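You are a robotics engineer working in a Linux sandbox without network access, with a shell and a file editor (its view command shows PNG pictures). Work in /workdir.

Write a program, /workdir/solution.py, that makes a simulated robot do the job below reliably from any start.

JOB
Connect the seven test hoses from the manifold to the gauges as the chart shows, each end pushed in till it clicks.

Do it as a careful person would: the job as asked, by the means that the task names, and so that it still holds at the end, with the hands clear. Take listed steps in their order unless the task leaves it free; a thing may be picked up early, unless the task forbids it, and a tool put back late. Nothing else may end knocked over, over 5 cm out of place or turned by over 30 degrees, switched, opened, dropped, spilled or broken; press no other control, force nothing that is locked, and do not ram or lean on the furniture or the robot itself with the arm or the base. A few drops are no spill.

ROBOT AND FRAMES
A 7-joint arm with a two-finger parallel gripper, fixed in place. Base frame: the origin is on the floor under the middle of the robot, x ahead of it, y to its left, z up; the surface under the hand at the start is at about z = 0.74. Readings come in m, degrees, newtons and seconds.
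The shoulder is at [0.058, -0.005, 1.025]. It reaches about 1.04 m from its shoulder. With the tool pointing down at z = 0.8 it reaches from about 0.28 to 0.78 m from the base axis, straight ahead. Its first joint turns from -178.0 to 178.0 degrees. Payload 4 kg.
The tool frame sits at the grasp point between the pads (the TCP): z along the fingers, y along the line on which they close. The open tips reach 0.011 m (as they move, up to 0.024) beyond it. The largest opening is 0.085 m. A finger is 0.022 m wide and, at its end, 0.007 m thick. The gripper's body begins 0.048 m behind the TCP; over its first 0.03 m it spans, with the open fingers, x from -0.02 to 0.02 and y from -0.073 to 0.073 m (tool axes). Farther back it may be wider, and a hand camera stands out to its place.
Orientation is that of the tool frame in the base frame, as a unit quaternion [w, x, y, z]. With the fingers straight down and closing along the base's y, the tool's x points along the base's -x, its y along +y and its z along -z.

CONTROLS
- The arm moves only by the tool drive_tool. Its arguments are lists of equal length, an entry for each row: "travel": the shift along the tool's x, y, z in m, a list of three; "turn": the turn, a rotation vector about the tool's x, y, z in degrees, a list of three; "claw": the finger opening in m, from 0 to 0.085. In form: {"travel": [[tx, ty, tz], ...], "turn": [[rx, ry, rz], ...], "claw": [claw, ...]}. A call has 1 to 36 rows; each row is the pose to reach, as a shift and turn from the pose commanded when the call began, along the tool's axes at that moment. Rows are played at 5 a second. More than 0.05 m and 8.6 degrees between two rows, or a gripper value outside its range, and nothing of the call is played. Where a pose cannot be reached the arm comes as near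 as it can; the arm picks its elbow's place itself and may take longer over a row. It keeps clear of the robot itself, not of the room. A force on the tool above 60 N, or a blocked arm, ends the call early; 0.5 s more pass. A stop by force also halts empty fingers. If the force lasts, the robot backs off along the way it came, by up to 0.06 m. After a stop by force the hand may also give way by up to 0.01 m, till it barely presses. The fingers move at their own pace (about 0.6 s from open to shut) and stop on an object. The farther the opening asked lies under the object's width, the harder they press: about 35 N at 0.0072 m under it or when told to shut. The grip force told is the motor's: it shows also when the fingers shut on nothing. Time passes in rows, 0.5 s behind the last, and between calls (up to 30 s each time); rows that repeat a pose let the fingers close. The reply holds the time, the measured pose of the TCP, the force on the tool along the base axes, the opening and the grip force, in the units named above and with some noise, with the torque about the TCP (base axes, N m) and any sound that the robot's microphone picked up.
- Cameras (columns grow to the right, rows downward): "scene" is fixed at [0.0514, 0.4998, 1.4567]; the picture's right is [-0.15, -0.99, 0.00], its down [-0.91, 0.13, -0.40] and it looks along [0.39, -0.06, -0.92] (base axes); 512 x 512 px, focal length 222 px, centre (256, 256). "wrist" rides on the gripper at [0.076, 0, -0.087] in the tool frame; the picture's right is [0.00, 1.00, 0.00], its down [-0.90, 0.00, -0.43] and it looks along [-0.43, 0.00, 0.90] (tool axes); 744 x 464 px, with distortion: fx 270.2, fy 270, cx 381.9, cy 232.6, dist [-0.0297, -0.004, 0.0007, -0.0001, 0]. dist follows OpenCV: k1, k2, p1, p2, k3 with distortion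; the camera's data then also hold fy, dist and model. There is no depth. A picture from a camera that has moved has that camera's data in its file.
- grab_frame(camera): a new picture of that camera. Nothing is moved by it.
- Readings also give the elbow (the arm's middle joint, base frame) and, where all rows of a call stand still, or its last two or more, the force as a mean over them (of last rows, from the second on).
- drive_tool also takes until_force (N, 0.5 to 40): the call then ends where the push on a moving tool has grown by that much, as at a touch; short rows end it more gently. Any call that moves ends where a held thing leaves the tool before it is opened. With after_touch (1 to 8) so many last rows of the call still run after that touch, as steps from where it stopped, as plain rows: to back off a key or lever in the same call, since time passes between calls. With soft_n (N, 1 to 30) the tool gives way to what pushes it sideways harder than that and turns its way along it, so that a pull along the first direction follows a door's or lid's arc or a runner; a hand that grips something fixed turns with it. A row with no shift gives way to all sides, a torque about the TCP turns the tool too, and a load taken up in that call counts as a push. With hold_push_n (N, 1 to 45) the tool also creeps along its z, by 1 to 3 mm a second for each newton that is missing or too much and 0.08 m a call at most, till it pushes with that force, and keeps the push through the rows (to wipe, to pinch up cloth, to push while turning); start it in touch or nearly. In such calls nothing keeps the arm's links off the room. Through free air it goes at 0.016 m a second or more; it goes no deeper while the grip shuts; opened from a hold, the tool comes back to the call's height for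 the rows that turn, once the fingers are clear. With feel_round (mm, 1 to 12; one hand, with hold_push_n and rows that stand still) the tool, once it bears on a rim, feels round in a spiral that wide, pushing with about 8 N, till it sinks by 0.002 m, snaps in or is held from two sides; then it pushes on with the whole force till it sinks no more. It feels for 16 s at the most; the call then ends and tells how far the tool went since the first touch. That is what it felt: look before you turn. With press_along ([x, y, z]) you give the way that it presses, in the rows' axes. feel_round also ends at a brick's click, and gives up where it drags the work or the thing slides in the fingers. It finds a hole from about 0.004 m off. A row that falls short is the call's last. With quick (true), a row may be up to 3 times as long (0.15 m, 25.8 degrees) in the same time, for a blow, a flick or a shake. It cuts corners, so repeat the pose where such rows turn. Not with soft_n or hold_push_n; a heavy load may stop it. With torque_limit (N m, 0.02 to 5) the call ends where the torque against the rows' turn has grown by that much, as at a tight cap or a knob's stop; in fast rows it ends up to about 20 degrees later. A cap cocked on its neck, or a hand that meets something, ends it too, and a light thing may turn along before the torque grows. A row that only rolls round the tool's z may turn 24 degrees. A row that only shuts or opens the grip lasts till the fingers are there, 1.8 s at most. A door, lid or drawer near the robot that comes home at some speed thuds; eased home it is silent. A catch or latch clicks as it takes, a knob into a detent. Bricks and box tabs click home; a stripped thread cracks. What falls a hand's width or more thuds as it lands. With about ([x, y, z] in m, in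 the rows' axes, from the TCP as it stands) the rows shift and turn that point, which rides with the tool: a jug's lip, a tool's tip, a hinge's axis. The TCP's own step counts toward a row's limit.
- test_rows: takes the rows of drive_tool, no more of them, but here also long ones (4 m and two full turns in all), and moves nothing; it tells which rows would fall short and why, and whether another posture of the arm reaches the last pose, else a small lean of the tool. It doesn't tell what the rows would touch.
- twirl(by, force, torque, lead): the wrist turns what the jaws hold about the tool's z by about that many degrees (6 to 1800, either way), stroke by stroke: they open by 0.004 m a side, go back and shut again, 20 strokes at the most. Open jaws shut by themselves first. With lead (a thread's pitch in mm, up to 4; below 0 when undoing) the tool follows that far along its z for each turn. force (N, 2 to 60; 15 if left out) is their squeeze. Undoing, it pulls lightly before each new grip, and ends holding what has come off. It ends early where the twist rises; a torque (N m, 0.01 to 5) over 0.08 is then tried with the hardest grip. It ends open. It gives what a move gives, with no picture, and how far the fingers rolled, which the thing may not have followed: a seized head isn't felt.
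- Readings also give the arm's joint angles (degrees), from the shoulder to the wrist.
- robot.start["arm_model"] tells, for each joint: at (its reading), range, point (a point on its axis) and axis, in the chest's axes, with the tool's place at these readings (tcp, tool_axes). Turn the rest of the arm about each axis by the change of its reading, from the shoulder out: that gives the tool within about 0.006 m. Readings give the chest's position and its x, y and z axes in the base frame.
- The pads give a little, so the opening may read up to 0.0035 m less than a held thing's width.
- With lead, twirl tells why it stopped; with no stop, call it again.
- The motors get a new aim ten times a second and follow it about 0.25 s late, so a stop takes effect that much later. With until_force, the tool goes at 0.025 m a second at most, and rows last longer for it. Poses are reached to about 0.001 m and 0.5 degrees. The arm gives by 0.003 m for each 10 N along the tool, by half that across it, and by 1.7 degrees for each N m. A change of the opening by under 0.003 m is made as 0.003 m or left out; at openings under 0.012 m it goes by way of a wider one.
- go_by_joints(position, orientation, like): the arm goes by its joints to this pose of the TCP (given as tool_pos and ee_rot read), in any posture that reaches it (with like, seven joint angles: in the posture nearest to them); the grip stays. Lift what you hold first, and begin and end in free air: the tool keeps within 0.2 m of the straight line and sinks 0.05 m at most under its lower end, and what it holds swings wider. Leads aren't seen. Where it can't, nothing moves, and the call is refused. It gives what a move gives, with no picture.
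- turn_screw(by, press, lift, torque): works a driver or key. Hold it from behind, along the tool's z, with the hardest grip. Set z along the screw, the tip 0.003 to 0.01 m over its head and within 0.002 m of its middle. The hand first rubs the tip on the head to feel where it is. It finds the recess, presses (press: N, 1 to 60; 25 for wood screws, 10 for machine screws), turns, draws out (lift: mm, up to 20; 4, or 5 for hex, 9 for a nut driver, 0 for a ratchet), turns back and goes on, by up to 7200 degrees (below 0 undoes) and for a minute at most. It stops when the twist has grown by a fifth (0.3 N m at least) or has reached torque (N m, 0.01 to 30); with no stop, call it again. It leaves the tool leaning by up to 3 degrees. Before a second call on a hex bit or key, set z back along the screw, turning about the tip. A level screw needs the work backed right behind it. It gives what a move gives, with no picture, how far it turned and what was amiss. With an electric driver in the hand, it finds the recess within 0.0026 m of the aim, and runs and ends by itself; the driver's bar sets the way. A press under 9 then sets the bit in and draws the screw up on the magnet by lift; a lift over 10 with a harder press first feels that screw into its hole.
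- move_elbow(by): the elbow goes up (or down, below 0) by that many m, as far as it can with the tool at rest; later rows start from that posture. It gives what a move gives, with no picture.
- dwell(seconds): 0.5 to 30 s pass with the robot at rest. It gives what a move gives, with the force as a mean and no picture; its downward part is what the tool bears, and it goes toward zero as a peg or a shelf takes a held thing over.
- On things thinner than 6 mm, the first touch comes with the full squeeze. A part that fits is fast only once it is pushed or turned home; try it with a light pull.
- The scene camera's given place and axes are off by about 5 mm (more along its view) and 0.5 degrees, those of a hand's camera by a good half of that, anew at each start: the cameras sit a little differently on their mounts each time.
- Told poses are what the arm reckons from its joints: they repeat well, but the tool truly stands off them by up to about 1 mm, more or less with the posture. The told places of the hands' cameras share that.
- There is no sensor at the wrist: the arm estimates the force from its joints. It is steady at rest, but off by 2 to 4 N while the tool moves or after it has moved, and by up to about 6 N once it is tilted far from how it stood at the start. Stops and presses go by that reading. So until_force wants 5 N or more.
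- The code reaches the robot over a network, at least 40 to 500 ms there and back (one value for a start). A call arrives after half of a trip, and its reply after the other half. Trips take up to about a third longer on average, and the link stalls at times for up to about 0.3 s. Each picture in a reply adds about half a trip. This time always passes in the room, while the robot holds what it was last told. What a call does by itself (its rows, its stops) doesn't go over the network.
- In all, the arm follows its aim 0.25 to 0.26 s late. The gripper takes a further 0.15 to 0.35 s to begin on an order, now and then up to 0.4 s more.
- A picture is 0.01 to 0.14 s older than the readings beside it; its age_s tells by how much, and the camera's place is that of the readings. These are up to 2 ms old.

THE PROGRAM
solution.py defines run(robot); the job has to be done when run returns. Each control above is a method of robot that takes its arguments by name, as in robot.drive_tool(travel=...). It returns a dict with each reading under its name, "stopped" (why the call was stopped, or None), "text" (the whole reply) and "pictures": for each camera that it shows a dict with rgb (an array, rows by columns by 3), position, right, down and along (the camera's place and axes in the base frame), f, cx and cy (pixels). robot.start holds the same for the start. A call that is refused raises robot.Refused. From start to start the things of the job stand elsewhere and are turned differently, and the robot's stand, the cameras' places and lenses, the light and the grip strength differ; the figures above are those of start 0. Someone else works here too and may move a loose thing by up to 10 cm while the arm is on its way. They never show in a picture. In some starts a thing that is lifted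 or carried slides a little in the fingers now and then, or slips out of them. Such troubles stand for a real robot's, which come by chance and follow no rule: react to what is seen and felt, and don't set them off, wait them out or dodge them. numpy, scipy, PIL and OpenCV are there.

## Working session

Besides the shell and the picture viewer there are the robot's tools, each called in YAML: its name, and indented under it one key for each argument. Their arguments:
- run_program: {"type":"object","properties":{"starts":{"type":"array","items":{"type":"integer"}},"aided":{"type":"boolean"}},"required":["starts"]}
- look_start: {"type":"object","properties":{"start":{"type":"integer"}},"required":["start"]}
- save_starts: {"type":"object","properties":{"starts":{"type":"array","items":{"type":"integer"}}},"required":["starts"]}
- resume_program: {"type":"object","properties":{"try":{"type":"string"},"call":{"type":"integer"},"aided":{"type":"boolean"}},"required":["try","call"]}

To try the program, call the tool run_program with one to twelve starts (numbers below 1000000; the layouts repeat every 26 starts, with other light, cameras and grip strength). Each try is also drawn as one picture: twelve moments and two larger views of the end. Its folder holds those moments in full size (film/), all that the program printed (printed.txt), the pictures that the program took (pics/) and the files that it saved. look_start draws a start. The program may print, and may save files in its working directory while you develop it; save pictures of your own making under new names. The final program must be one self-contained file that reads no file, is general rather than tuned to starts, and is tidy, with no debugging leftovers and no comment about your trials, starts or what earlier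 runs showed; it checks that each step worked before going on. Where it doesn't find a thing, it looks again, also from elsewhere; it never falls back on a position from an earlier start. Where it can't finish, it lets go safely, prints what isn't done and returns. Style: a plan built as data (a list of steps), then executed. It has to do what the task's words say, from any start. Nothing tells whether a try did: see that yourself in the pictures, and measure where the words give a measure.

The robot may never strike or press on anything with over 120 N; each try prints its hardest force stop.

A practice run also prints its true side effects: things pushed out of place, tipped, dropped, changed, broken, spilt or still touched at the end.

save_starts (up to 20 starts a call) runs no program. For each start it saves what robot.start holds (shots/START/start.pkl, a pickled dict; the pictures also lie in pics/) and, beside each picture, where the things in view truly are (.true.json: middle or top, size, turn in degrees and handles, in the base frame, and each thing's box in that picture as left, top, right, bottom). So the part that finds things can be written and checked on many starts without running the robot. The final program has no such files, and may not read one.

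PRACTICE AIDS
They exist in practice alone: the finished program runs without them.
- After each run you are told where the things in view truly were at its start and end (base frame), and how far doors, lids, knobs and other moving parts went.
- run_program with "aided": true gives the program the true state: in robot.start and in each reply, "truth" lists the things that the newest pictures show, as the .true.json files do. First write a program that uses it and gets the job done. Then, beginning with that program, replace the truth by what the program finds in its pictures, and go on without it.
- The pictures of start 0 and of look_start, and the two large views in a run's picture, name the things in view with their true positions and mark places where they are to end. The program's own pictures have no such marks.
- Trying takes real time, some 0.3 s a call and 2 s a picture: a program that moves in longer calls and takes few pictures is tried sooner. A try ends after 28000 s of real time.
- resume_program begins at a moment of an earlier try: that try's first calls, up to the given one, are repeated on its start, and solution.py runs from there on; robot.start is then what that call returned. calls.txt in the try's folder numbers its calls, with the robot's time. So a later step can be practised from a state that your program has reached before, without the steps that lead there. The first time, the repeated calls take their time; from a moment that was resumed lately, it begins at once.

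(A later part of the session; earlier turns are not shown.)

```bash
        for k in range(22 if self.room.anchors(colour) else 4, len(points) - 4, 3):
            if hose.seen[k - 2:k + 3].min() > 0.3 and hose.seen[:k].mean() > 0.3:
                choice = self.best_grasp(colour, Plug(points[k], ways[k], 0), HOSE_LENGTH * k / (len(points) - 1))
                choices.append(choice._replace(cost=choice.cost + 8 * abs(choice.along - 0.26)))
        return self.cheapest(choices, chance)

    def pick(self, colour, choice, pictures):
        """Shut the fingers on a hose as chosen, after a last look at it."""
        arm, (_, handle, grasp, along) = self.arm, choice
        self.mover.travel(shifted(grasp_pose(handle, grasp), 0.06 * UP))
        picture = arm.look()
        arm.aim = picture.tool
        if along is None:
            handle = fit_plug(pictures + [picture], colour, handle, 0.5, 300)
            in_view = picture.shows(picture.project(handle.centre + np.outer([-0.03, 0, 0.02], handle.way))).all()
            if in_view and fit_plug([picture], colour, handle, 0.15).score < 0.55 * handle.score:
                raise Setback(f"the {colour} plug is no longer where it was")
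            handle = settled(handle)
        pose = grasp_pose(handle, grasp)
        pose = shifted(pose, over(0.0005, self.room.gaps(stacked([pose]), grasp.claw, [])[0][0]) * UP)
        arm.move(shifted(pose, 0.025 * UP), claw=grasp.claw)
        if arm.feel(-(0.025 if along is None else 0.027) * UP, 8, 0.004) and arm.pose.p[2] > pose.p[2] + 0.002:
            raise Setback("the fingers came down on something")
        held = in_tool(handle, arm.pose)
        arm.move(claw=0, rest=1)
        if not (0.0125 < arm.opening < 0.0195 if along is None else 0.0015 < arm.opening < 0.006):
            raise Setback(f"the fingers did not get hold of the {colour} hose")
        self.colour, self.held, self.along = colour, held, along
        self.curl = np.clip((self.room.hoses[colour].points.mean(0) - handle.centre) @ pose.R[:, 1] / 0.03, -1, 1)

    def resting_place(self, length, aside=False):
        """Where the held handle can lie flat with a length of hose behind it, and the hand has room around it."""
        arm, bench, room = self.arm, self.bench, self.room
        hoses, here = room.others(self.colour), at_height(in_base(self.held, arm.pose).centre, 0.0075)
        radius, bearing = combinations(np.linspace(0.14, 0.8, 14) ** 2, np.radians(np.arange(0, 360, 15)))
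        spots = np.vstack([here, here + radius[:, None] * heading(bearing)])
        turns = np.radians(np.arange(0, 360, 15)) + np.arctan2(arm.pose.R[0, 1], -arm.pose.R[1, 1])
        plugs = Plug(*np.broadcast_arrays(spots, heading(turns)[:, None]), 1)
        lines = plugs.centre[:, :, None] + np.linspace(0.02, -length, 12)[:, None] * plugs.way[:, :, None]
        x, y, _ = np.moveaxis(bench.local(lines), -1, 0)
        cost = (50 * over(0.012 + 0.12 * length, hose_gap(lines, hoses)).mean(2) + 40 * over(TABLE_EDGE + 0.05, y).max(2)
                + (2 if aside else 5) * np.linalg.norm(spots - here, axis=1) + aside * 15 * over(0.06, y).mean(2))
        cost[((abs(x) < 0.2) & (y > -0.05) | (abs(x) > 0.46) | (y < TABLE_EDGE + 0.02) | (y > 0.23)).any(2)] = np.inf
        if self.anchor is not None:
            root = room.ferrule(self.anchor)
            span = (plugs.centre - root) * [1, 1, 0]
            cost += (60 * over(0.14, np.linalg.norm(span, axis=2)) + 150 * over(hose_needed(root, plugs), 0.29)
                     + 4 * over(0.5, dot(unit(span), plugs.way)))
            hoses = hoses + [guessed(root + np.linspace(0, 0.06, 10)[:, None] * UP)]
        taking = grasp_pose(plugs, SQUARE)
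        body = taking.p[:, :, None] + np.array([[0, 0, -0.07], [0, 0, -0.14], [0, 0, -0.21]]) @ np.swapaxes(taking.R, 2, 3)
        cost += 100 * over(0.047, np.minimum(room.solid_gap(body), hose_gap(body, hoses) + 0.01)).max(2)
        best = np.arange(len(turns))[:, None], np.argsort(cost, axis=1)[:, :8]
        plugs, cost = Plug(plugs.centre[best].reshape(-1, 3), plugs.way[best].reshape(-1, 3), 1), cost[best].ravel()
        laying = holding(self.held, tip_of(plugs) + 0.012 * UP, plugs.way, UP)
        cost += (self.grasp_costs(laying, 0.024, hoses) + 0.5 * abs(self.mover.postures(laying)[0] - arm.posture).max(1)
                 + self.grasp_costs(grasp_pose(plugs, SQUARE), 0.024, hoses).clip(0, 2 if aside else np.inf))
        k = cost.argmin()
        if not np.isfinite(cost[k]):
            raise Setback("there is no place to lay a hose down")
        return Plug(plugs.centre[k], plugs.way[k], 1)

    def square(self):
        """Press the held plug flat on the table in a light grip and turn the hand about it, which sets it in the fingers."""
        arm, plug = self.arm, self.resting_place(0.06)
        flat = holding(self.held, tip_of(plug), plug.way, UP)
        if len(between(arm.aim, flat, 0.003, 3)) > 1:
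            arm.move(shifted(arm.aim, 0.035 * UP))
            self.mover.travel(shifted(flat, 0.03 * UP), self.colour)
            arm.feel(-0.031 * UP, 6, 0.004)
            if arm.pose.p[2] > flat.p[2] + 0.007:
                raise Setback("the plug came down on something")
        plug = plug._replace(centre=at_height(plug.centre, np.interp(arm.opening, [0.0148, 0.0173], [0.0087, 0.0075])))
        tilts = np.linspace(np.arctan2(self.held.way[2], self.held.way[0]), SQUARE.tilt, 7)
        arm.move(claw=arm.opening - 0.0012, rest=1)
        arm.move(*(grasp_pose(plug, SQUARE._replace(tilt=tilt, depth=depth))
                   for tilt, depth in zip([*tilts, SQUARE.tilt], [*np.linspace(0.0004, 0.001, 7), 0.002])), degrees=5)
        arm.move(claw=0, rest=1)
        self.held = in_tool(plug, arm.pose)
        arm.move(shifted(arm.aim, 0.04 * UP))
        if arm.opening < 0.0125:
            raise Setback("the plug slipped out of the fingers")

    def hanging_tip(self, axes):
        """Where the far tip of a lifted hose hangs, from the TCP."""
        centre, way = axes @ self.held.centre, axes @ self.held.way
        if self.along is not None:
            return centre - self.tail() * UP
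        under = unit(axes[..., 2] - way * dot(axes[..., 2], way)[:, None])
        back = 0.055 + 0.035 * np.minimum(np.linalg.norm(way[:, :2], axis=1, keepdims=True), 0.7)
        return centre + back * unit((under - way) * [1, 1, 0]) - (0.348 + 0.06 * way[:, 2:]) * UP

    def tail(self):
        """How much of a loose hose hangs from the fingers when they lift it."""
        return HOSE_LENGTH if self.along is None else 0.02 + max(HOSE_LENGTH - self.along, self.along)

    def stop_poses(self, stop, axes, count=70):
        """Poses for a stop with the hand turned about as given, their postures and what speaks against them."""
        room, random, place = self.room, self.random, self.bench.world(stop.place)
        size = np.linspace(0, 1, count)[:, None]
        axes = Rotation.from_rotvec(0.5 * size * random.normal(0, 1, (count, 3))).as_matrix() @ axes
        stray = size * random.normal(0, 0.05, (count, 1)) * self.mover.inward(place) * (stop.place[2] > 0.02 and not stop.pause)
        poses = Pose(place + stray - (self.hanging_tip(axes) if stop.hanging else axes @ self.held.centre), axes)
        taut = 0
        if self.anchor is not None:
            lead, root = (self.along or HOSE_LENGTH + 0.02) - 0.03, room.ferrule(self.anchor)
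            span = poses.p + axes @ self.held.centre - root
            poses = shifted(poses, -over(np.linalg.norm(span, axis=1, keepdims=True), lead - 0.015) * unit(span))
            taut = 60 * over(hose_needed(root, in_base(self.held, poses)), lead - 0.035)
        q, strain = self.mover.postures(poses)
        solid, *soft = room.gaps(poses, self.arm.opening, room.others(self.colour))
        return poses, q, (strain + taut + 30 * np.linalg.norm(stray, axis=1) + 60 * over(0.02, np.min(soft, 0))
                          + 6 * over(axes[:, 2, 2], -0.55) + np.where(solid < 0.008, np.inf, 0))

    def carry(self, stops, goal):
        """Go by way of the stops to a pose, turning the hand on the way as arm and hose allow."""
        arm, last = self.arm, (stacked([goal]), *self.mover.postures(stacked([goal])))
        shares = np.minimum(np.linspace(0, 1, len(stops) + 1)[1:, None] * len(stops) / max(len(stops) - 2, 1), 1)
        turns = arm.joints.forward(arm.posture + shares * (last[1][0] - arm.posture))[1]
        layers = [self.stop_poses(stop, axes) for stop, axes in zip(stops, turns)] + [last]
        totals, before, ways = np.zeros(1), arm.posture[None], [[]]
        for (_, q, cost), stop in zip(layers, [Stop(None), *stops]):
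            steps = totals + np.square(q[:, None] - before) @ [1, 1, 1, 1, 1, 2, 0.5] * (1 + 3 * stop.pause)
            totals, before = steps.min(1) + cost, q
            ways = [ways[parent] + [k] for k, parent in enumerate(steps.argmin(1))]
        if not np.isfinite(totals.min()):
            raise Setback("there is no way to carry a hose")
        for (poses, q, _), k, stop in zip(layers, ways[totals.argmin()], [*stops, Stop(None)]):
            arm.swing(pick_out(poses, k), q[k])
            if stop.pause:
                arm.wait(stop.pause)
            if arm.opening < 0.001:
                raise Setback("a hose slipped out of the fingers")

    def place_of(self, pose):
        return self.bench.local(in_base(self.held, pose).centre)

    def landing_stops(self, landing):
        """Stops that lift the hose till it hangs, lead it around the fixtures and set its far tip on a spot."""
        x, y, z = self.place_of(self.arm.pose)
        stops = [Stop([x, y, max(z, 0.6 * self.tail())])]
        corners = [[np.sign(x) * max(abs(x), 0.25) if y > -0.05 else x, max(y, LANE)], landing[:2]]
        if corners[0][0] * landing[0] < 0.21 * abs(corners[0][0]):
            corners[1:1] = [[np.clip(u, -0.24, 0.24), LANE] for u, v in corners if v > -0.05]
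        path = [np.array(corners[0])]
        for corner in corners[1:]:
            path += list(np.linspace(path[-1], corner, int(np.linalg.norm(corner - path[-1]) / 0.18) + 2)[1:])
        stops += [Stop([*point, 0.035], True) for point in path[:-1]]
        return stops + [Stop([*landing[:2], 0.025], True, 2.5), Stop([*landing[:2], -0.02], True)]

    def arching_stops(self, end):
        """Stops that lead the held end of a seated hose between a place and the space above the seated end."""
        root = self.bench.local(self.bench.ports[self.anchor])
        if abs(end[0]) < 0.19 and end[1] > -0.03:
            return [Stop([*end[:2], 0.2]), Stop([*(0.35 * root + 0.65 * end)[:2], 0.275]), Stop([root[0], -0.02, 0.295])]
        return [Stop([(0.2 * root + 0.8 * end)[0], end[1] if end[1] > 0 else min(end[1], LANE), 0.16]),
                Stop([(0.6 * root + 0.4 * end)[0], min(end[1], -0.06) if end[1] < 0 else 0, 0.26])]

    def carry_to(self, goal, landing):
        """Carry the held handle to a pose. The far end of a loose hose is left at the landing (bench frame)."""
        here, there = self.place_of(self.arm.pose), self.place_of(goal)
        if self.anchor is not None:
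            return self.carry(self.arching_stops(here) + self.arching_stops(there)[::-1], goal)
        middle = 0.6 * there + 0.4 * landing
        self.carry(self.landing_stops(landing) + [Stop([*middle[:2], 0.4 * self.tail() + 0.6 * there[2]])], goal)

    def lay_down(self, aside):
        """Lay the held hose down in a free place: near by, or aside for later."""
        arm, room = self.arm, self.room
        arm.move(shifted(arm.aim, 0.04 * UP))
        length = 0.8 * self.tail() if self.anchor is None else 0.06
        plug = self.resting_place(length, aside)
        end = plug.centre - length * plug.way
        self.carry_to(holding(self.held, tip_of(plug) + 0.04 * UP, plug.way, UP), self.bench.local(end))
        arm.feel(-0.04 * UP, 6, 0.005)
        room.hoses[self.colour] = (guessed(np.linspace(end, plug.centre, 40)) if self.anchor is None
                                   else trailing(room.ferrule(self.anchor), plug.centre))
        self.let_go()
        arm.move(shifted(arm.aim, 0.06 * UP))

    def combing_line(self):
        """Where the hand can slide over the table away from the seated end of the held hose: a pose and a shift."""
        bench, room, root = self.bench, self.room, self.room.ferrule(self.anchor)
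        near, bearing, skew = combinations([0.06, 0.08, 0.11, 0.14, 0.18], np.radians(np.arange(0, 360, 10)),
                                           np.radians(np.arange(-75, 76, 15)))
        starts = at_height(root, FINGERTIP + 0.0015) + near[:, None] * heading(bearing)
        shifts = at_height(root, FINGERTIP + 0.0015) + 0.255 * heading(bearing + skew) - starts
        axes = tilted(np.sign(self.held.way[0]) * unit(shifts), np.zeros(len(near)))
        ends = bench.local(starts + shifts)
        cost = (40 * over(np.hypot(near, 0.11) + 0.04, self.along) + 50 * over(LANE, ends[:, 1])
                + 40 * over(0.06, hose_gap(starts + shifts, room.others(self.colour))) + abs(skew))
        cost[(abs(ends[:, 0]) < 0.22) & (ends[:, 1] > -0.06) | (ends[:, 1] > 0.18)] = np.inf
        for share in np.linspace(0, 1, 5):
            cost[room.solid_gap(starts + share * shifts) < 0.025] = np.inf
        best = np.argsort(cost)[:60]
        cost = cost[best] + np.max([self.grasp_costs(Pose(starts[best] + share * shifts[best], axes[best]), 0.012,
                                                     room.others(self.colour)) for share in (0, 0.3, 0.6, 1)], 0)
        if not np.isfinite(cost.min()):
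            raise Setback("there is no room to draw a hose out")
        k = best[cost.argmin()]
        return Pose(starts[k], axes[k]), shifts[k]

    def comb(self):
        """Let a hose that is seated at one end run through the fingers, which draws its free plug out onto the table."""
        arm, root = self.arm, self.room.ferrule(self.anchor)
        start, shift = self.combing_line()
        arm.move(claw=0.0035, rest=1)
        here, there = self.place_of(arm.pose), self.place_of(start)
        self.carry([Stop([*place[:2], 0.2]) for place in (here, there)], shifted(start, 0.05 * UP))
        arm.feel(-0.053 * UP, 8, 0.005)
        arm.move(shifted(arm.aim, 0.0015 * UP), claw=0.009, rest=2)
        arm.feel(shift, 12, 0.01)
        self.room.hoses[self.colour] = trailing(root, at_height(arm.pose.p, 0.008))
        self.let_go()
        arm.move(shifted(arm.aim, 0.08 * UP))

    def give_up(self):
        """Open the fingers on a hose that cannot be laid down, and note where it is to be looked for."""
        below = at_height(self.arm.pose.p, 0)
        self.room.hoses[self.colour] = (guessed(below + 0.07 * heading(np.linspace(0, 2 * np.pi, 40))) if self.anchor is None
                                        else trailing(self.room.ferrule(self.anchor), below))
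        self.let_go()

    def let_go(self, claw=READY):
        self.colour = self.held = self.along = None
        self.arm.move(claw=claw, rest=1)


EOF
cat > src/j_plugger.py <<'EOF'
# ---------------------------------------------------------------- plugging in

# How the hand is set off while it pushes, in mm along its lean and beside it.
WIGGLE = ((0, 0), (2.5, 0), (-2.5, 0), (0, 1.5), (0, -1.5), (4.5, 0), (-4.5, 0))


class Plugger(Handler):
    """Brings held plugs into ports and pushes them home."""

    def __init__(self, mover):
        super().__init__(mover)
        self.squints = [0.0]

    def lean_costs(self, port, leans):
        """What speaks against the hand leaning these ways at a port."""
        room, top, hoses = self.room, self.bench.ports[port], self.room.others(self.colour)
        cost, gaps = np.zeros(len(leans)), []
        for held, depth in ((self.held, 0.007), (self.held, -0.05), (pushing_grip(), 0.012)):
            poses = holding(held, top - depth * UP, -UP, leans)
            cost = np.maximum(cost, self.mover.postures(poses)[1])
            gaps.append(room.gaps(poses, 0.02, hoses))
        solid, fingers, body = np.min(gaps, 0)
        sight = top + 0.02 * UP + np.linspace(0.03, 0.12, 10)[:, None, None] * (leans + 0.3 * UP)
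        hidden = over(0.008, np.minimum(room.solid_gap(sight), hose_gap(sight, hoses))).max(0)
        return cost + 600 * over(0.004, solid) + 200 * over(0.005, fingers) + 70 * over(0.02, body) + 200 * hidden

    def spot_costs(self, spots):
        """What speaks against a free plug coming to rest at spots on the bench."""
        x, y, _ = np.moveaxis(self.bench.local(spots), -1, 0)
        cost = (np.minimum(150 * over(TABLE_EDGE + 0.025, y), 5) + ((abs(x) < 0.19) & (y > -0.045)) * (1.5 + 2 * (y > 0.15))
                + 40 * over(0.04, hose_gap(spots, self.room.others(self.colour)))
                + 30 * over(abs(np.linalg.norm(spots[..., :2], axis=-1) - 0.52), 0.2))
        for port in self.room.seated:
            cost += 60 * over(0.045, np.linalg.norm((spots - self.bench.ports[port])[..., :2], axis=-1))
        return cost

    def landing_costs(self, port, leans, ways):
        """For each lean at a port and each way from it, what speaks against leaving the hose's free plug that way.

        The hose springs toward the side to which it curls, and pulls its plug along by an amount that is not known.
        """
        root = at_height(self.bench.ports[port], 0.008)
        curls = self.curl * np.cross(leans, UP)[:, None]
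        cost = np.mean([self.spot_costs(root + radius * unit(ways + drift * curls))
                        for radius in (0.135, 0.18, 0.225) for drift in (0, 0.3, 0.6)], 0)
        x, y, _ = self.bench.local(root + 0.22 * ways).T
        hoses = np.array([trailing(self.room.ferrule(port), root + 0.2 * way).points[10:] for way in ways])
        cost += 40 * over(0.02, hose_gap(hoses, self.room.others(self.colour))).mean(1) + 2 * over(leans @ ways.T, -0.3)
        return cost + np.where((abs(x) < 0.215) & (y > -0.065) | (y < TABLE_EDGE + 0.04) | (y > 0.17), np.inf, 0)

    def approach(self):
        """The port for the held plug, the way the hand leans there, and where a loose far end is left (bench frame)."""
        bench, options = self.bench, []
        leans, ways = heading(bench.yaw + np.radians(np.arange(80, 281, 10))), heading(np.radians(np.arange(0, 360, 5)))
        for port in ENDS[self.colour]:
            if self.anchor is None:
                spots = bench.local(bench.ports[port] + 0.22 * ways)
                cost = (self.lean_costs(port, leans)[:, None] + self.landing_costs(port, leans, ways)
                        + np.linalg.norm(spots - self.place_of(self.arm.pose), axis=1) + (port >= 7) * 0.2 * (4 - abs(port - 10)))
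                k, way = np.unravel_index(cost.argmin(), cost.shape)
                options.append((cost.min(), port, leans[k], spots[way]))
            elif port != self.anchor:
                cost = self.lean_costs(port, leans) + 1.5 * over(leans @ unit(bench.ports[self.anchor] - bench.ports[port]), 0)
                options.append((cost.min(), port, leans[cost.argmin()], None))
        cost, *best = min(options, key=lambda option: option[0])
        if cost > 18:
            raise Setback(f"the hand has no room at port {PORTS[best[0]]}")
        return best

    def port_shift(self, picture, port, lean):
        """How far a port lies off its reckoned place, going by the empty ports that show beside the plug."""
        ports, side, shifts = self.bench.ports, np.cross(UP, lean), []
        for k in np.flatnonzero(np.linalg.norm(ports - ports[port], axis=1) < 0.05):
            uv = None if k in self.room.seated else spot_port(picture, ports[k], 0.004)
            if uv is not None:
                ray = picture.rays(uv)[0]
                shift = picture.position - ports[k] + ray * (ports[k] - picture.position)[2] / ray[2]
                shifts += [shift] * bool(abs(shift @ side) < 0.002)
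        if not shifts:
            return np.median(self.squints) * side
        shift = np.mean(shifts, 0)
        self.squints.append(shift @ side)
        return (shift @ side) * side + 0.3 * (shift @ lean) * lean

    def line_up(self, port, lean, known, play):
        """See how the plug sits in the fingers over a port. Gives the place to aim its tip at."""
        arm, top = self.arm, self.bench.ports[port]
        arm.move(holding(known, top + 0.012 * UP, -UP, lean), step=0.015, rest=2)
        picture = arm.look()
        arm.aim = picture.tool
        self.held = fit_held(picture, known, play)
        if arm.opening < 0.0125:
            raise Setback("the plug is no longer held well")
        return top + self.port_shift(picture, port, lean)

    def depth(self, port):
        return (self.bench.ports[port] - tip_of(in_base(self.held, self.arm.pose)))[2]

    def sweep(self, top, lean, way):
        """Push a hose that lies across a port aside with the plug's nose."""
        arm = self.arm
        arm.move(shifted(arm.aim, 0.006 * UP), holding(self.held, top + 0.014 * way + 0.011 * UP, -UP, lean), step=0.005)
        arm.feel(-0.0092 * UP, 5, 0.002)
        arm.feel(-0.021 * way, 8, 0.004)

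    def enter(self, port, lean):
        """Feel for the hole with the plug's tip, always at the likeliest spot that is left."""
        arm, known, side, step = self.arm, self.held, np.cross(UP, lean), 0.00025
        spots = lattice(np.zeros(3), lean, side, 0.007, 0.004, step)
        for play in (0.3, 1.5):
            top = self.line_up(port, lean, known, play)
            belief = (1 + ((spots @ lean / 0.0016) ** 2 + (spots @ side / 0.0005) ** 2) / 3) ** -2.5
            arm.move(holding(self.held, top + 0.007 * UP, -UP, lean), step=0.005, degrees=4)
            for attempt in range(10):
                spot = spots.reshape(-1, 3)[ndimage.gaussian_filter(belief, 0.0006 / step).argmax()]
                rise = over(self.depth(port), -0.002)
                arm.move(shifted(arm.aim, rise * UP), holding(self.held, top + spot + (rise - self.depth(port)) * UP, -UP, lean), rest=1)
                arm.feel((self.depth(port) - 0.006) * UP, 5, 0.0012)
                if 0.0008 < self.depth(port) < 0.003:
                    arm.feel(-0.004 * UP, 8, 0.001)
                if self.depth(port) > 0.0028:
                    found = arm.aim.R.T @ (top + spot - self.bench.ports[port])
                    self.held = self.held._replace(centre=self.held.centre - found)
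                    return
                if self.depth(port) < -0.0028:
                    self.sweep(top, lean, unit((-1) ** attempt * lean + (-1) ** (attempt // 2) * 0.4 * side))
                else:
                    belief *= 1 - 0.9 * np.exp(-0.5 * (np.linalg.norm(spots - spot, axis=-1) / 0.0008) ** 4)
            arm.move(shifted(arm.aim, 0.006 * UP))
        raise Setback(f"the plug did not find port {PORTS[port]}")

    def push(self, port, lean, force, enough=np.inf):
        """Press the held plug down a port till it clicks or is deep enough. Tells whether it clicked.

        The hand is kept over the port against the arm's give. Where the plug binds, the hand is set off
        in turn to all sides, first against the side to which it strayed.
        """
        arm, clicks = self.arm, self.arm.clicks
        line = holding(self.held, self.bench.ports[port] - self.depth(port) * UP, -UP, lean)
        arm.move(line, degrees=2, rest=2)
        unloaded, sunk, drift, stage = arm.force[2], 0.0, np.zeros(3), 0
        offsets = np.zeros((len(WIGGLE), 3))
        for _ in range(10 + 3 * len(WIGGLE)):
            load, astray = arm.force[2] - unloaded, (line.p - arm.pose.p) * [1, 1, 0]
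            if arm.clicks > clicks or self.depth(port) > enough + 0.002:
                break
            if load > force - 2 and np.linalg.norm(astray + offsets[stage]) < 0.001:
                if stage == 0:
                    offsets = 0.001 * np.array(WIGGLE) @ [np.copysign(1, drift @ lean) * lean, np.cross(UP, lean)]
                stage += 1
                if stage == len(WIGGLE) or self.depth(port) > enough:
                    break
            deeper = np.clip((force - load) / 2000, -0.002, 0.004)
            drift = (drift + 0.8 * (astray + offsets[stage])) * (1 + deeper / sunk * 0.5 if sunk > 0.005 else 1)
            sunk += deeper
            try:
                arm.move(shifted(line, drift - sunk * UP), step=0.003, rest=2)
            except Setback:
                if arm.clicks == clicks:
                    raise
        arm.move(shifted(line, (arm.pose.p - line.p) * UP), step=0.008)
        return arm.clicks > clicks

    def seat(self, port, lean):
        """Push a plug in as far as it goes easily, then take it by the ferrule and push on its shoulder."""
        arm, top = self.arm, self.bench.ports[port]
        if self.push(port, lean, 11, 0.0055):
            return
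        depth = min(self.depth(port), 0.007)
        if depth < 0.0045:
            raise Setback(f"the plug sticks at the mouth of port {PORTS[port]}")
        self.held = pushing_grip()
        for force in (22, 29):
            arm.move(claw=0.022, rest=1)
            arm.move(holding(self.held, top - depth * UP, -UP, lean), step=0.01)
            arm.move(claw=0, rest=1)
            if not 0.006 < arm.opening < 0.0125:
                raise Setback(f"the plug did not stay in port {PORTS[port]}")
            if self.push(port, lean, force):
                return
        raise Setback(f"the plug did not click in port {PORTS[port]}")

    def leave(self, lean):
        """Let go of a seated plug and draw the hand back from it."""
        self.let_go(0.022)
        ways = stacked([shifted(self.arm.aim, back * lean + 0.05 * UP) for back in (0.05, 0.035, 0.02, 0)])
        self.arm.move(pick_out(ways, (self.mover.postures(ways)[1] + np.arange(4)).argmin()))
        self.arm.move(claw=READY)

    def plug_in(self):
        room, bench, anchor = self.room, self.bench, self.anchor
        port, lean, landing = self.approach()
        self.carry_to(holding(self.held, bench.ports[port] + 0.05 * UP, -UP, lean), landing)
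        self.enter(port, lean)
        self.seat(port, lean)
        room.seated[port] = self.colour
        room.hoses[self.colour] = (trailing(room.ferrule(port), at_height(bench.world(landing), 0.008)) if anchor is None
                                   else arch(room.ferrule(anchor), room.ferrule(port)))
        self.leave(lean)


EOF
cat > src/k_job.py <<'EOF'
# ---------------------------------------------------------------- the job

Step = namedtuple("Step", "title action tries")


def gauge_orders():
    """All orders of the hoses in which the gauges that are connected always stand in one unbroken run."""
    colours = sorted(CHART, key=lambda colour: ENDS[colour][1])
    orders = []
    for sides in product((0, -1), repeat=len(colours) - 1):
        rest = list(colours)
        orders.append(([rest.pop(side) for side in sides] + rest)[::-1])
    return orders


class Job:
    def __init__(self, robot):
        self.arm = Arm(robot)
        self.mover = Mover(self.arm)
        self.finder = Finder(self.mover)
        self.hand = Plugger(self.mover)
        self.setbacks = 0

    @property
    def room(self):
        return self.mover.room

    def take(self, colour, bias):
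        """Take a hose by a plug, or by the hose itself where that is better by more than the bias."""
        hand, pictures = self.hand, self.finder.locate(colour)
        choice = hand.plug_grasp(colour, self.setbacks)
        if choice.cost > bias:
            other = hand.hose_grasp(colour, self.setbacks)
            choice = other if other.cost + bias < choice.cost else choice
        if not np.isfinite(choice.cost):
            raise Setback(f"the {colour} hose cannot be taken")
        hand.pick(colour, choice, pictures)

    def clear_way(self, colour):
        """Lay aside the hoses that hinder this one."""
        for other in self.room.hindering(colour) if not self.room.anchors(colour) else []:
            self.take(other, 1.5 - self.setbacks)
            self.hand.lay_down(aside=True)

    def connect(self, colour, ends):
        """Push plugs of a hose home till so many of its ends are seated."""
        hand = self.hand
        for moves in range(4):
            if len(self.room.anchors(colour)) >= ends:
                return
            self.take(colour, 2.5 + 3 * moves if moves or self.setbacks % 3 < 2 else -3)
            if hand.along is None:
                hand.square()
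                hand.plug_in()
            elif hand.anchor is None:
                hand.lay_down(aside=False)
            else:
                hand.comb()
        if len(self.room.anchors(colour)) < ends:
            raise Setback(f"no plug of the {colour} hose can be taken")

    def recover(self):
        """Get the hand free and into the open after a setback."""
        arm, hand = self.arm, self.hand
        for action in ("lay down", "open", "rise"):
            try:
                if action == "lay down" and hand.held and arm.opening > 0.006 and arm.claw == 0:
                    arm.aim = arm.pose
                    hand.lay_down(aside=False)
                elif action == "open":
                    hand.give_up() if hand.held else hand.let_go()
                elif action == "rise":
                    arm.move(shifted(arm.aim, over(TABLE + 0.13, arm.aim.p[2]) * UP))
            except Setback:
                continue

    def preparation(self):
        return [Step("find the bench", self.finder.find_bench, 3),
                Step("find the hoses", partial(self.finder.survey, CHART), 2)]

    def connections(self):
        """The steps for all hoses, in the order that needs the fewest of them laid aside."""
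        hindering = {colour: self.room.hindering(colour) for colour in CHART}
        order = min(gauge_orders(), key=lambda order: len(
            {other for k, colour in enumerate(order) for other in hindering[colour] if other in order[k:]}))
        steps = []
        for colour in order:
            steps += [Step(f"clear the way for the {colour} hose", partial(self.clear_way, colour), 2),
                      Step(f"plug in one end of the {colour} hose", partial(self.connect, colour, 1), 5),
                      Step(f"plug in both ends of the {colour} hose", partial(self.connect, colour, 2), 6)]
        return steps

    def perform(self, step):
        """Try a step till it has worked. Tells whether it has."""
        for self.setbacks in range(step.tries):
            try:
                step.action()
                return True
            except Setback as setback:
                print(f"{step.title}: {setback}")
                self.recover()
        return False


def run(robot):
    job = Job(robot)
    for step in job.preparation():
        if not job.perform(step):
            print(f"Not done: could not {step.title}.")
            return
    for step in job.connections():
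        if not job.perform(step):
            print(f"Not done: could not {step.title}.")


EOF
python3 - <<'EOF'
s=open('/workdir/dev/watches.py').read()
a=s.index("watch('fit_held'"); b=s.index("_perform=Job.perform")
new='''watch('fit_held',say=lambda r,*a:HH(r)+' from '+HH(a[1])+' '+TH(a[0].tool)+' M'+LL(in_base(r,a[0].tool).centre))
def TH(P=None):
    j=JOB[0]; P=P or j.arm.pose
    T=[t for t in (j.arm.robot.truth or []) if t['name']==f'{j.hand.colour} hose plug' and np.linalg.norm(t['centre']-P.p)<0.05]
    return ' '.join('T%s tilt %s tool%s'%(LL(np.array(t['centre'])),t.get('tilt'),(P.R.T@(t['centre']-P.p)*1000).round(1)) for t in T)
watch('survey',Finder,lambda r,*a:''.join('\\n     %s %s'%(c,HO(h)) for c,h in r.items()))
watch('locate',Finder,lambda r,s,c:'%s %d pics %s %s'%(c,len(r),HO(s.room.hoses[c]),TT(c,r=9)),keep=True)
watch('plug_grasp',Handler,lambda r,*a:GG(r),keep=True); watch('hose_grasp',Handler,lambda r,*a:GG(r)+' along %s'%r.along)
watch('pick',Handler,lambda r,s,*a:'o %.4f curl %.1f '%(s.arm.opening,s.curl)+HH(s.held)+' '+TH(),keep=True)
watch('resting_place',Handler,lambda r,s,*a:PL(r))
watch('square',Handler,lambda r,s:'o %.4f '%s.arm.opening+HH(s.held)+' '+TH(),keep=True)
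watch('lay_down',Handler,keep=True); watch('comb',Handler,keep=True); watch('combing_line',Handler,lambda r,s:LL(r[0].p)+LL(r[0].p+r[1]))
watch('approach',Plugger,lambda r,s,*a:PORTS[r[0]]+' lean '+AZ(r[1])+(' land '+LB(r[2]) if r[2] is not None else ''),keep=True)
watch('port_shift',Plugger,lambda r,s,p,k,l:'%.1f %.1f n%d'%(r@l*1000,r@np.cross(UP,l)*1000,len(s.squints)))
watch('enter',Plugger,lambda r,s,p,l:'depth %.1f '%(s.depth(p)*1000)+HH(s.held)+' '+TH(),keep=True); watch('sweep',Plugger,lambda *a:'')
watch('push',Plugger,lambda r,s,p,*a:'%s depth %.1f '%(r,s.depth(p)*1000)+TT(s.colour))
watch('carry',Handler,before=lambda s,stops,*a:' '.join(LB(t.place)+'h'*t.hanging for t in stops)); watch('connections',Job,lambda r,s:str({c:s.room.hindering(c) for c in CHART if s.room.hindering(c)})+' '+' '.join(t.title.split()[-2] for t in r[::3]))
watch('seat',Plugger,keep=True); watch('leave',Plugger,keep=True); watch('recover',Job,lambda *a:'',keep=True)
'''
s=s[:a]+new+s[b:]
s=s.replace("d=sorted(glob.glob(f'/workdir/runs/{name}*'))[-1]; start=int(d.split('start')[-1])","d=f'/workdir/runs/{name}'")
open('/workdir/dev/watches.py','w').write(s)
s=open('/workdir/dev/hooks.py').read()
s=s.replace("along=j.hand.along,","along=j.hand.along,curl=j.hand.curl,squints=list(j.hand.squints),pops=a.pops,")
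s=s.replace("j.hand.along=s.get('along');","j.hand.along=s.get('along'); j.hand.curl=s.get('curl',0); j.hand.squints=list(s.get('squints',[0.0])); a.pops=s.get('pops',0);")
open('/workdir/dev/hooks.py','w').write(s)
s=open('/workdir/dev/fake.py').read()
s=s.replace("fit_held=lambda pictures,guess,pivot:guess._replace(score=0.7)","fit_held=lambda pictures,guess,pivot:guess._replace(score=0.7)\nspot_port=lambda *a:None")
s=s.replace('''def push(self,port,held,lean,force,*a):
    if force>20: self.arm.move(holding(held,self.bench.ports[port]-0.012*UP,-UP,lean)); return True
    return _push(self,port,held,lean,force,*a)''','''def push(self,port,lean,force,*a):
    if force>20: self.arm.move(holding(self.held,self.bench.ports[port]-0.012*UP,-UP,lean)); return True
    return _push(self,port,lean,force,*a)''')
s=s.replace("elif s.o>0.0177: s.o=","elif s.o>0.0177 or s.o>0.016: s.o=")
s=s.replace("d=dict(st['pictures']['wrist']);","d=dict(st['pictures']['wrist']);").replace("return {'pictures':{'wrist':d}}","return {'text':'','pictures':{'wrist':d}}")
open('/workdir/dev/fake.py','w').write(s)
EOF
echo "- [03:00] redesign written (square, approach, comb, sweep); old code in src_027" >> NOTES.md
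export OMP_NUM_THREADS=1 OPENBLAS_NUM_THREADS=1; time python3 dev/fake.py 016_start0; grep -vE "PIC|^[0-9]+ (drive|go_by|dwell)|carry|push|free_ends|fit_held|port_shift|enter" /tmp/fake016_start0/log.txt | cut -c1-170 | head -60
```

```text
seated 14 t 1157.1 calls 569
< 2 connections 0.0s {'red': ['white']} white black yellow orange red green blue
===== 2 t=1 clear the way for the white hose
===== 2 t=1 plug in one end of the white hose
< 6 locate 0.1s white 2 pics r3.56 (250.5 -75.3 7.4) az-162 el-4 s0.79 | (262.8 -109.6 6.8) az-164 el-2 s0.77 
< 6 plug_grasp 0.1s cost 0.6 (262.8 -109.6 7.5) az-164 el0 s0.77 tilt 56 roll 0 depth 0.0 claw 23 flip 1
< 11 pick 0.0s o 0.0176 curl 0.7 [-6.  0. 21.] pitch 34.0 yaw -0.0 0.77 
< 11 resting_place 0.3s (281.8 -114.6 7.5) az-179 el0 s1.00
< 18 square 0.4s o 0.0176 [-4.3 -0.  19.9] pitch 34.0 yaw -0.0 1.00 
< 18 approach 0.1s E lean -30 land (-145 -111 42)
===== 42 t=74 plug in both ends of the white hose
< 47 locate 0.2s white 2 pics r2.80 (-166.8 -123.2 8.0) az-150 el0 s0.80 
< 47 plug_grasp 0.1s cost 0.5 (-166.8 -123.2 7.5) az-150 el0 s0.80 tilt 20 roll 0 depth 0.0 claw 28 flip 1
< 52 pick 0.1s o 0.0176 curl -0.0 [-6.  0. 21.] pitch 70.0 yaw 0.0 0.80 
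< 52 resting_place 0.3s (-152.9 -109.3 7.5) az-165 el0 s1.00
< 59 square 0.4s o 0.0176 [-4.3  0.  19.9] pitch 34.0 yaw -0.0 1.00 
< 59 approach 0.0s INLET lean -30
===== 80 t=154 clear the way for the black hose
===== 80 t=154 plug in one end of the black hose
< 84 locate 0.2s black 2 pics r3.39 (191.5 67.2 5.6) az169 el2 s0.65 | (186.3 26.8 6.2) az171 el1 s0.74 
< 84 plug_grasp 0.1s cost 0.0 (191.5 67.2 7.5) az169 el0 s0.65 tilt 56 roll 0 depth 0.0 claw 28 flip 1
< 89 pick 0.0s o 0.0176 curl -0.6 [-6. -0. 21.] pitch 34.0 yaw 0.0 0.65 
< 89 resting_place 0.3s (223.1 49.1 7.5) az169 el0 s1.00
< 96 square 0.3s o 0.0176 [-4.3  0.  19.9] pitch 34.0 yaw -0.0 1.00 
< 96 approach 0.1s G lean -40 land (-55 -111 42)
===== 120 t=234 plug in both ends of the black hose
< 125 locate 0.2s black 2 pics r2.80 (-76.8 -123.2 8.0) az-150 el0 s0.80 
< 125 plug_grasp 0.1s cost 0.5 (-76.8 -123.2 7.5) az-150 el0 s0.80 tilt 20 roll 0 depth 0.0 claw 28 flip 1
< 130 pick 0.0s o 0.0176 curl -0.0 [-6.  0. 21.] pitch 70.0 yaw 0.0 0.80 
< 130 resting_place 0.3s (-62.9 -109.3 7.5) az-165 el0 s1.00
< 137 square 0.4s o 0.0176 [-4.3  0.  19.9] pitch 34.0 yaw -0.0 1.00 
< 137 approach 0.0s RETURN lean -170
===== 158 t=307 clear the way for the yellow hose
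===== 158 t=307 plug in one end of the yellow hose
< 164 locate 0.2s yellow 2 pics r3.59 (222.7 155.9 8.2) az-170 el1 s0.80 | (215.8 195.4 7.9) az-170 el2 s0.79 
< 164 plug_grasp 0.1s cost 0.9 (222.7 155.9 7.5) az-170 el0 s0.80 tilt 10 roll 0 depth 0.0 claw 28 flip 1
< 169 pick 0.0s o 0.0176 curl 0.6 [-6.  0. 21.] pitch 80.0 yaw -0.0 0.80 
< 169 resting_place 0.3s (222.7 155.9 7.5) az160 el0 s1.00
< 176 square 0.3s o 0.0176 [-4.3 -0.  19.9] pitch 34.0 yaw -0.0 1.00 
< 176 approach 0.1s C lean -140 land (146 -109 42)
===== 200 t=380 plug in both ends of the yellow hose
< 204 locate 0.2s yellow 2 pics r2.80 (167.6 -121.8 8.0) az-30 el0 s0.80 
< 204 plug_grasp 0.1s cost 0.5 (167.6 -121.8 7.5) az-30 el0 s0.80 tilt 20 roll 0 depth 0.0 claw 28 flip 1
< 209 pick 0.0s o 0.0176 curl 0.0 [-6. -0. 21.] pitch 70.0 yaw -0.0 0.80 
< 209 resting_place 0.3s (111.2 -106.9 7.5) az-15 el0 s1.00
< 217 square 0.4s o 0.0176 [-4.3 -0.  19.9] pitch 34.0 yaw -0.0 1.00 
< 217 approach 0.1s TOOL lean -170
===== 238 t=469 clear the way for the orange hose
===== 238 t=469 plug in one end of the orange hose
< 242 locate 0.2s orange 2 pics r3.73 (-213.4 -13.5 6.4) az-29 el-1 s0.84 | (-192.5 21.7 6.5) az-27 el1 s0.89 
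< 242 plug_grasp 0.1s cost 0.6 (-213.4 -13.5 7.5) az-29 el0 s0.84 tilt 10 roll 0 depth 0.0 claw 28 flip 1
< 247 pick 0.0s o 0.0176 curl -0.6 [-6.  0. 21.] pitch 80.0 yaw 0.0 0.84 
< 247 resting_place 0.3s (-218.6 5.4 7.5) az46 el0 s1.00
< 254 square 0.4s o 0.0176 [-4.3 -0.  19.9] pitch 34.0 yaw 0.0 1.00 
< 254 approach 0.1s PILOT lean -160 land (217 93 42)
===== 280 t=555 plug in both ends of the orange hose
< 286 locate 0.2s orange 2 pics r2.80 (241.4 88.3 8.0) az-10 el0 s0.80 
< 286 plug_grasp 0.1s cost 0.5 (241.4 88.3 7.5) az-10 el0 s0.80 tilt 20 roll 0 depth 0.0 claw 28 flip 1
< 291 pick 0.0s o 0.0176 curl 0.0 [-6.  0. 21.] pitch 70.0 yaw -0.0 0.80 
< 291 resting_place 0.3s (260.4 83.3 7.5) az5 el0 s1.00
< 298 square 0.4s o 0.0176 [-4.3 -0.  19.9] pitch 34.0 yaw -0.0 1.00 
real	0m17.856s
user	0m17.012s
sys	0m0.358s
```

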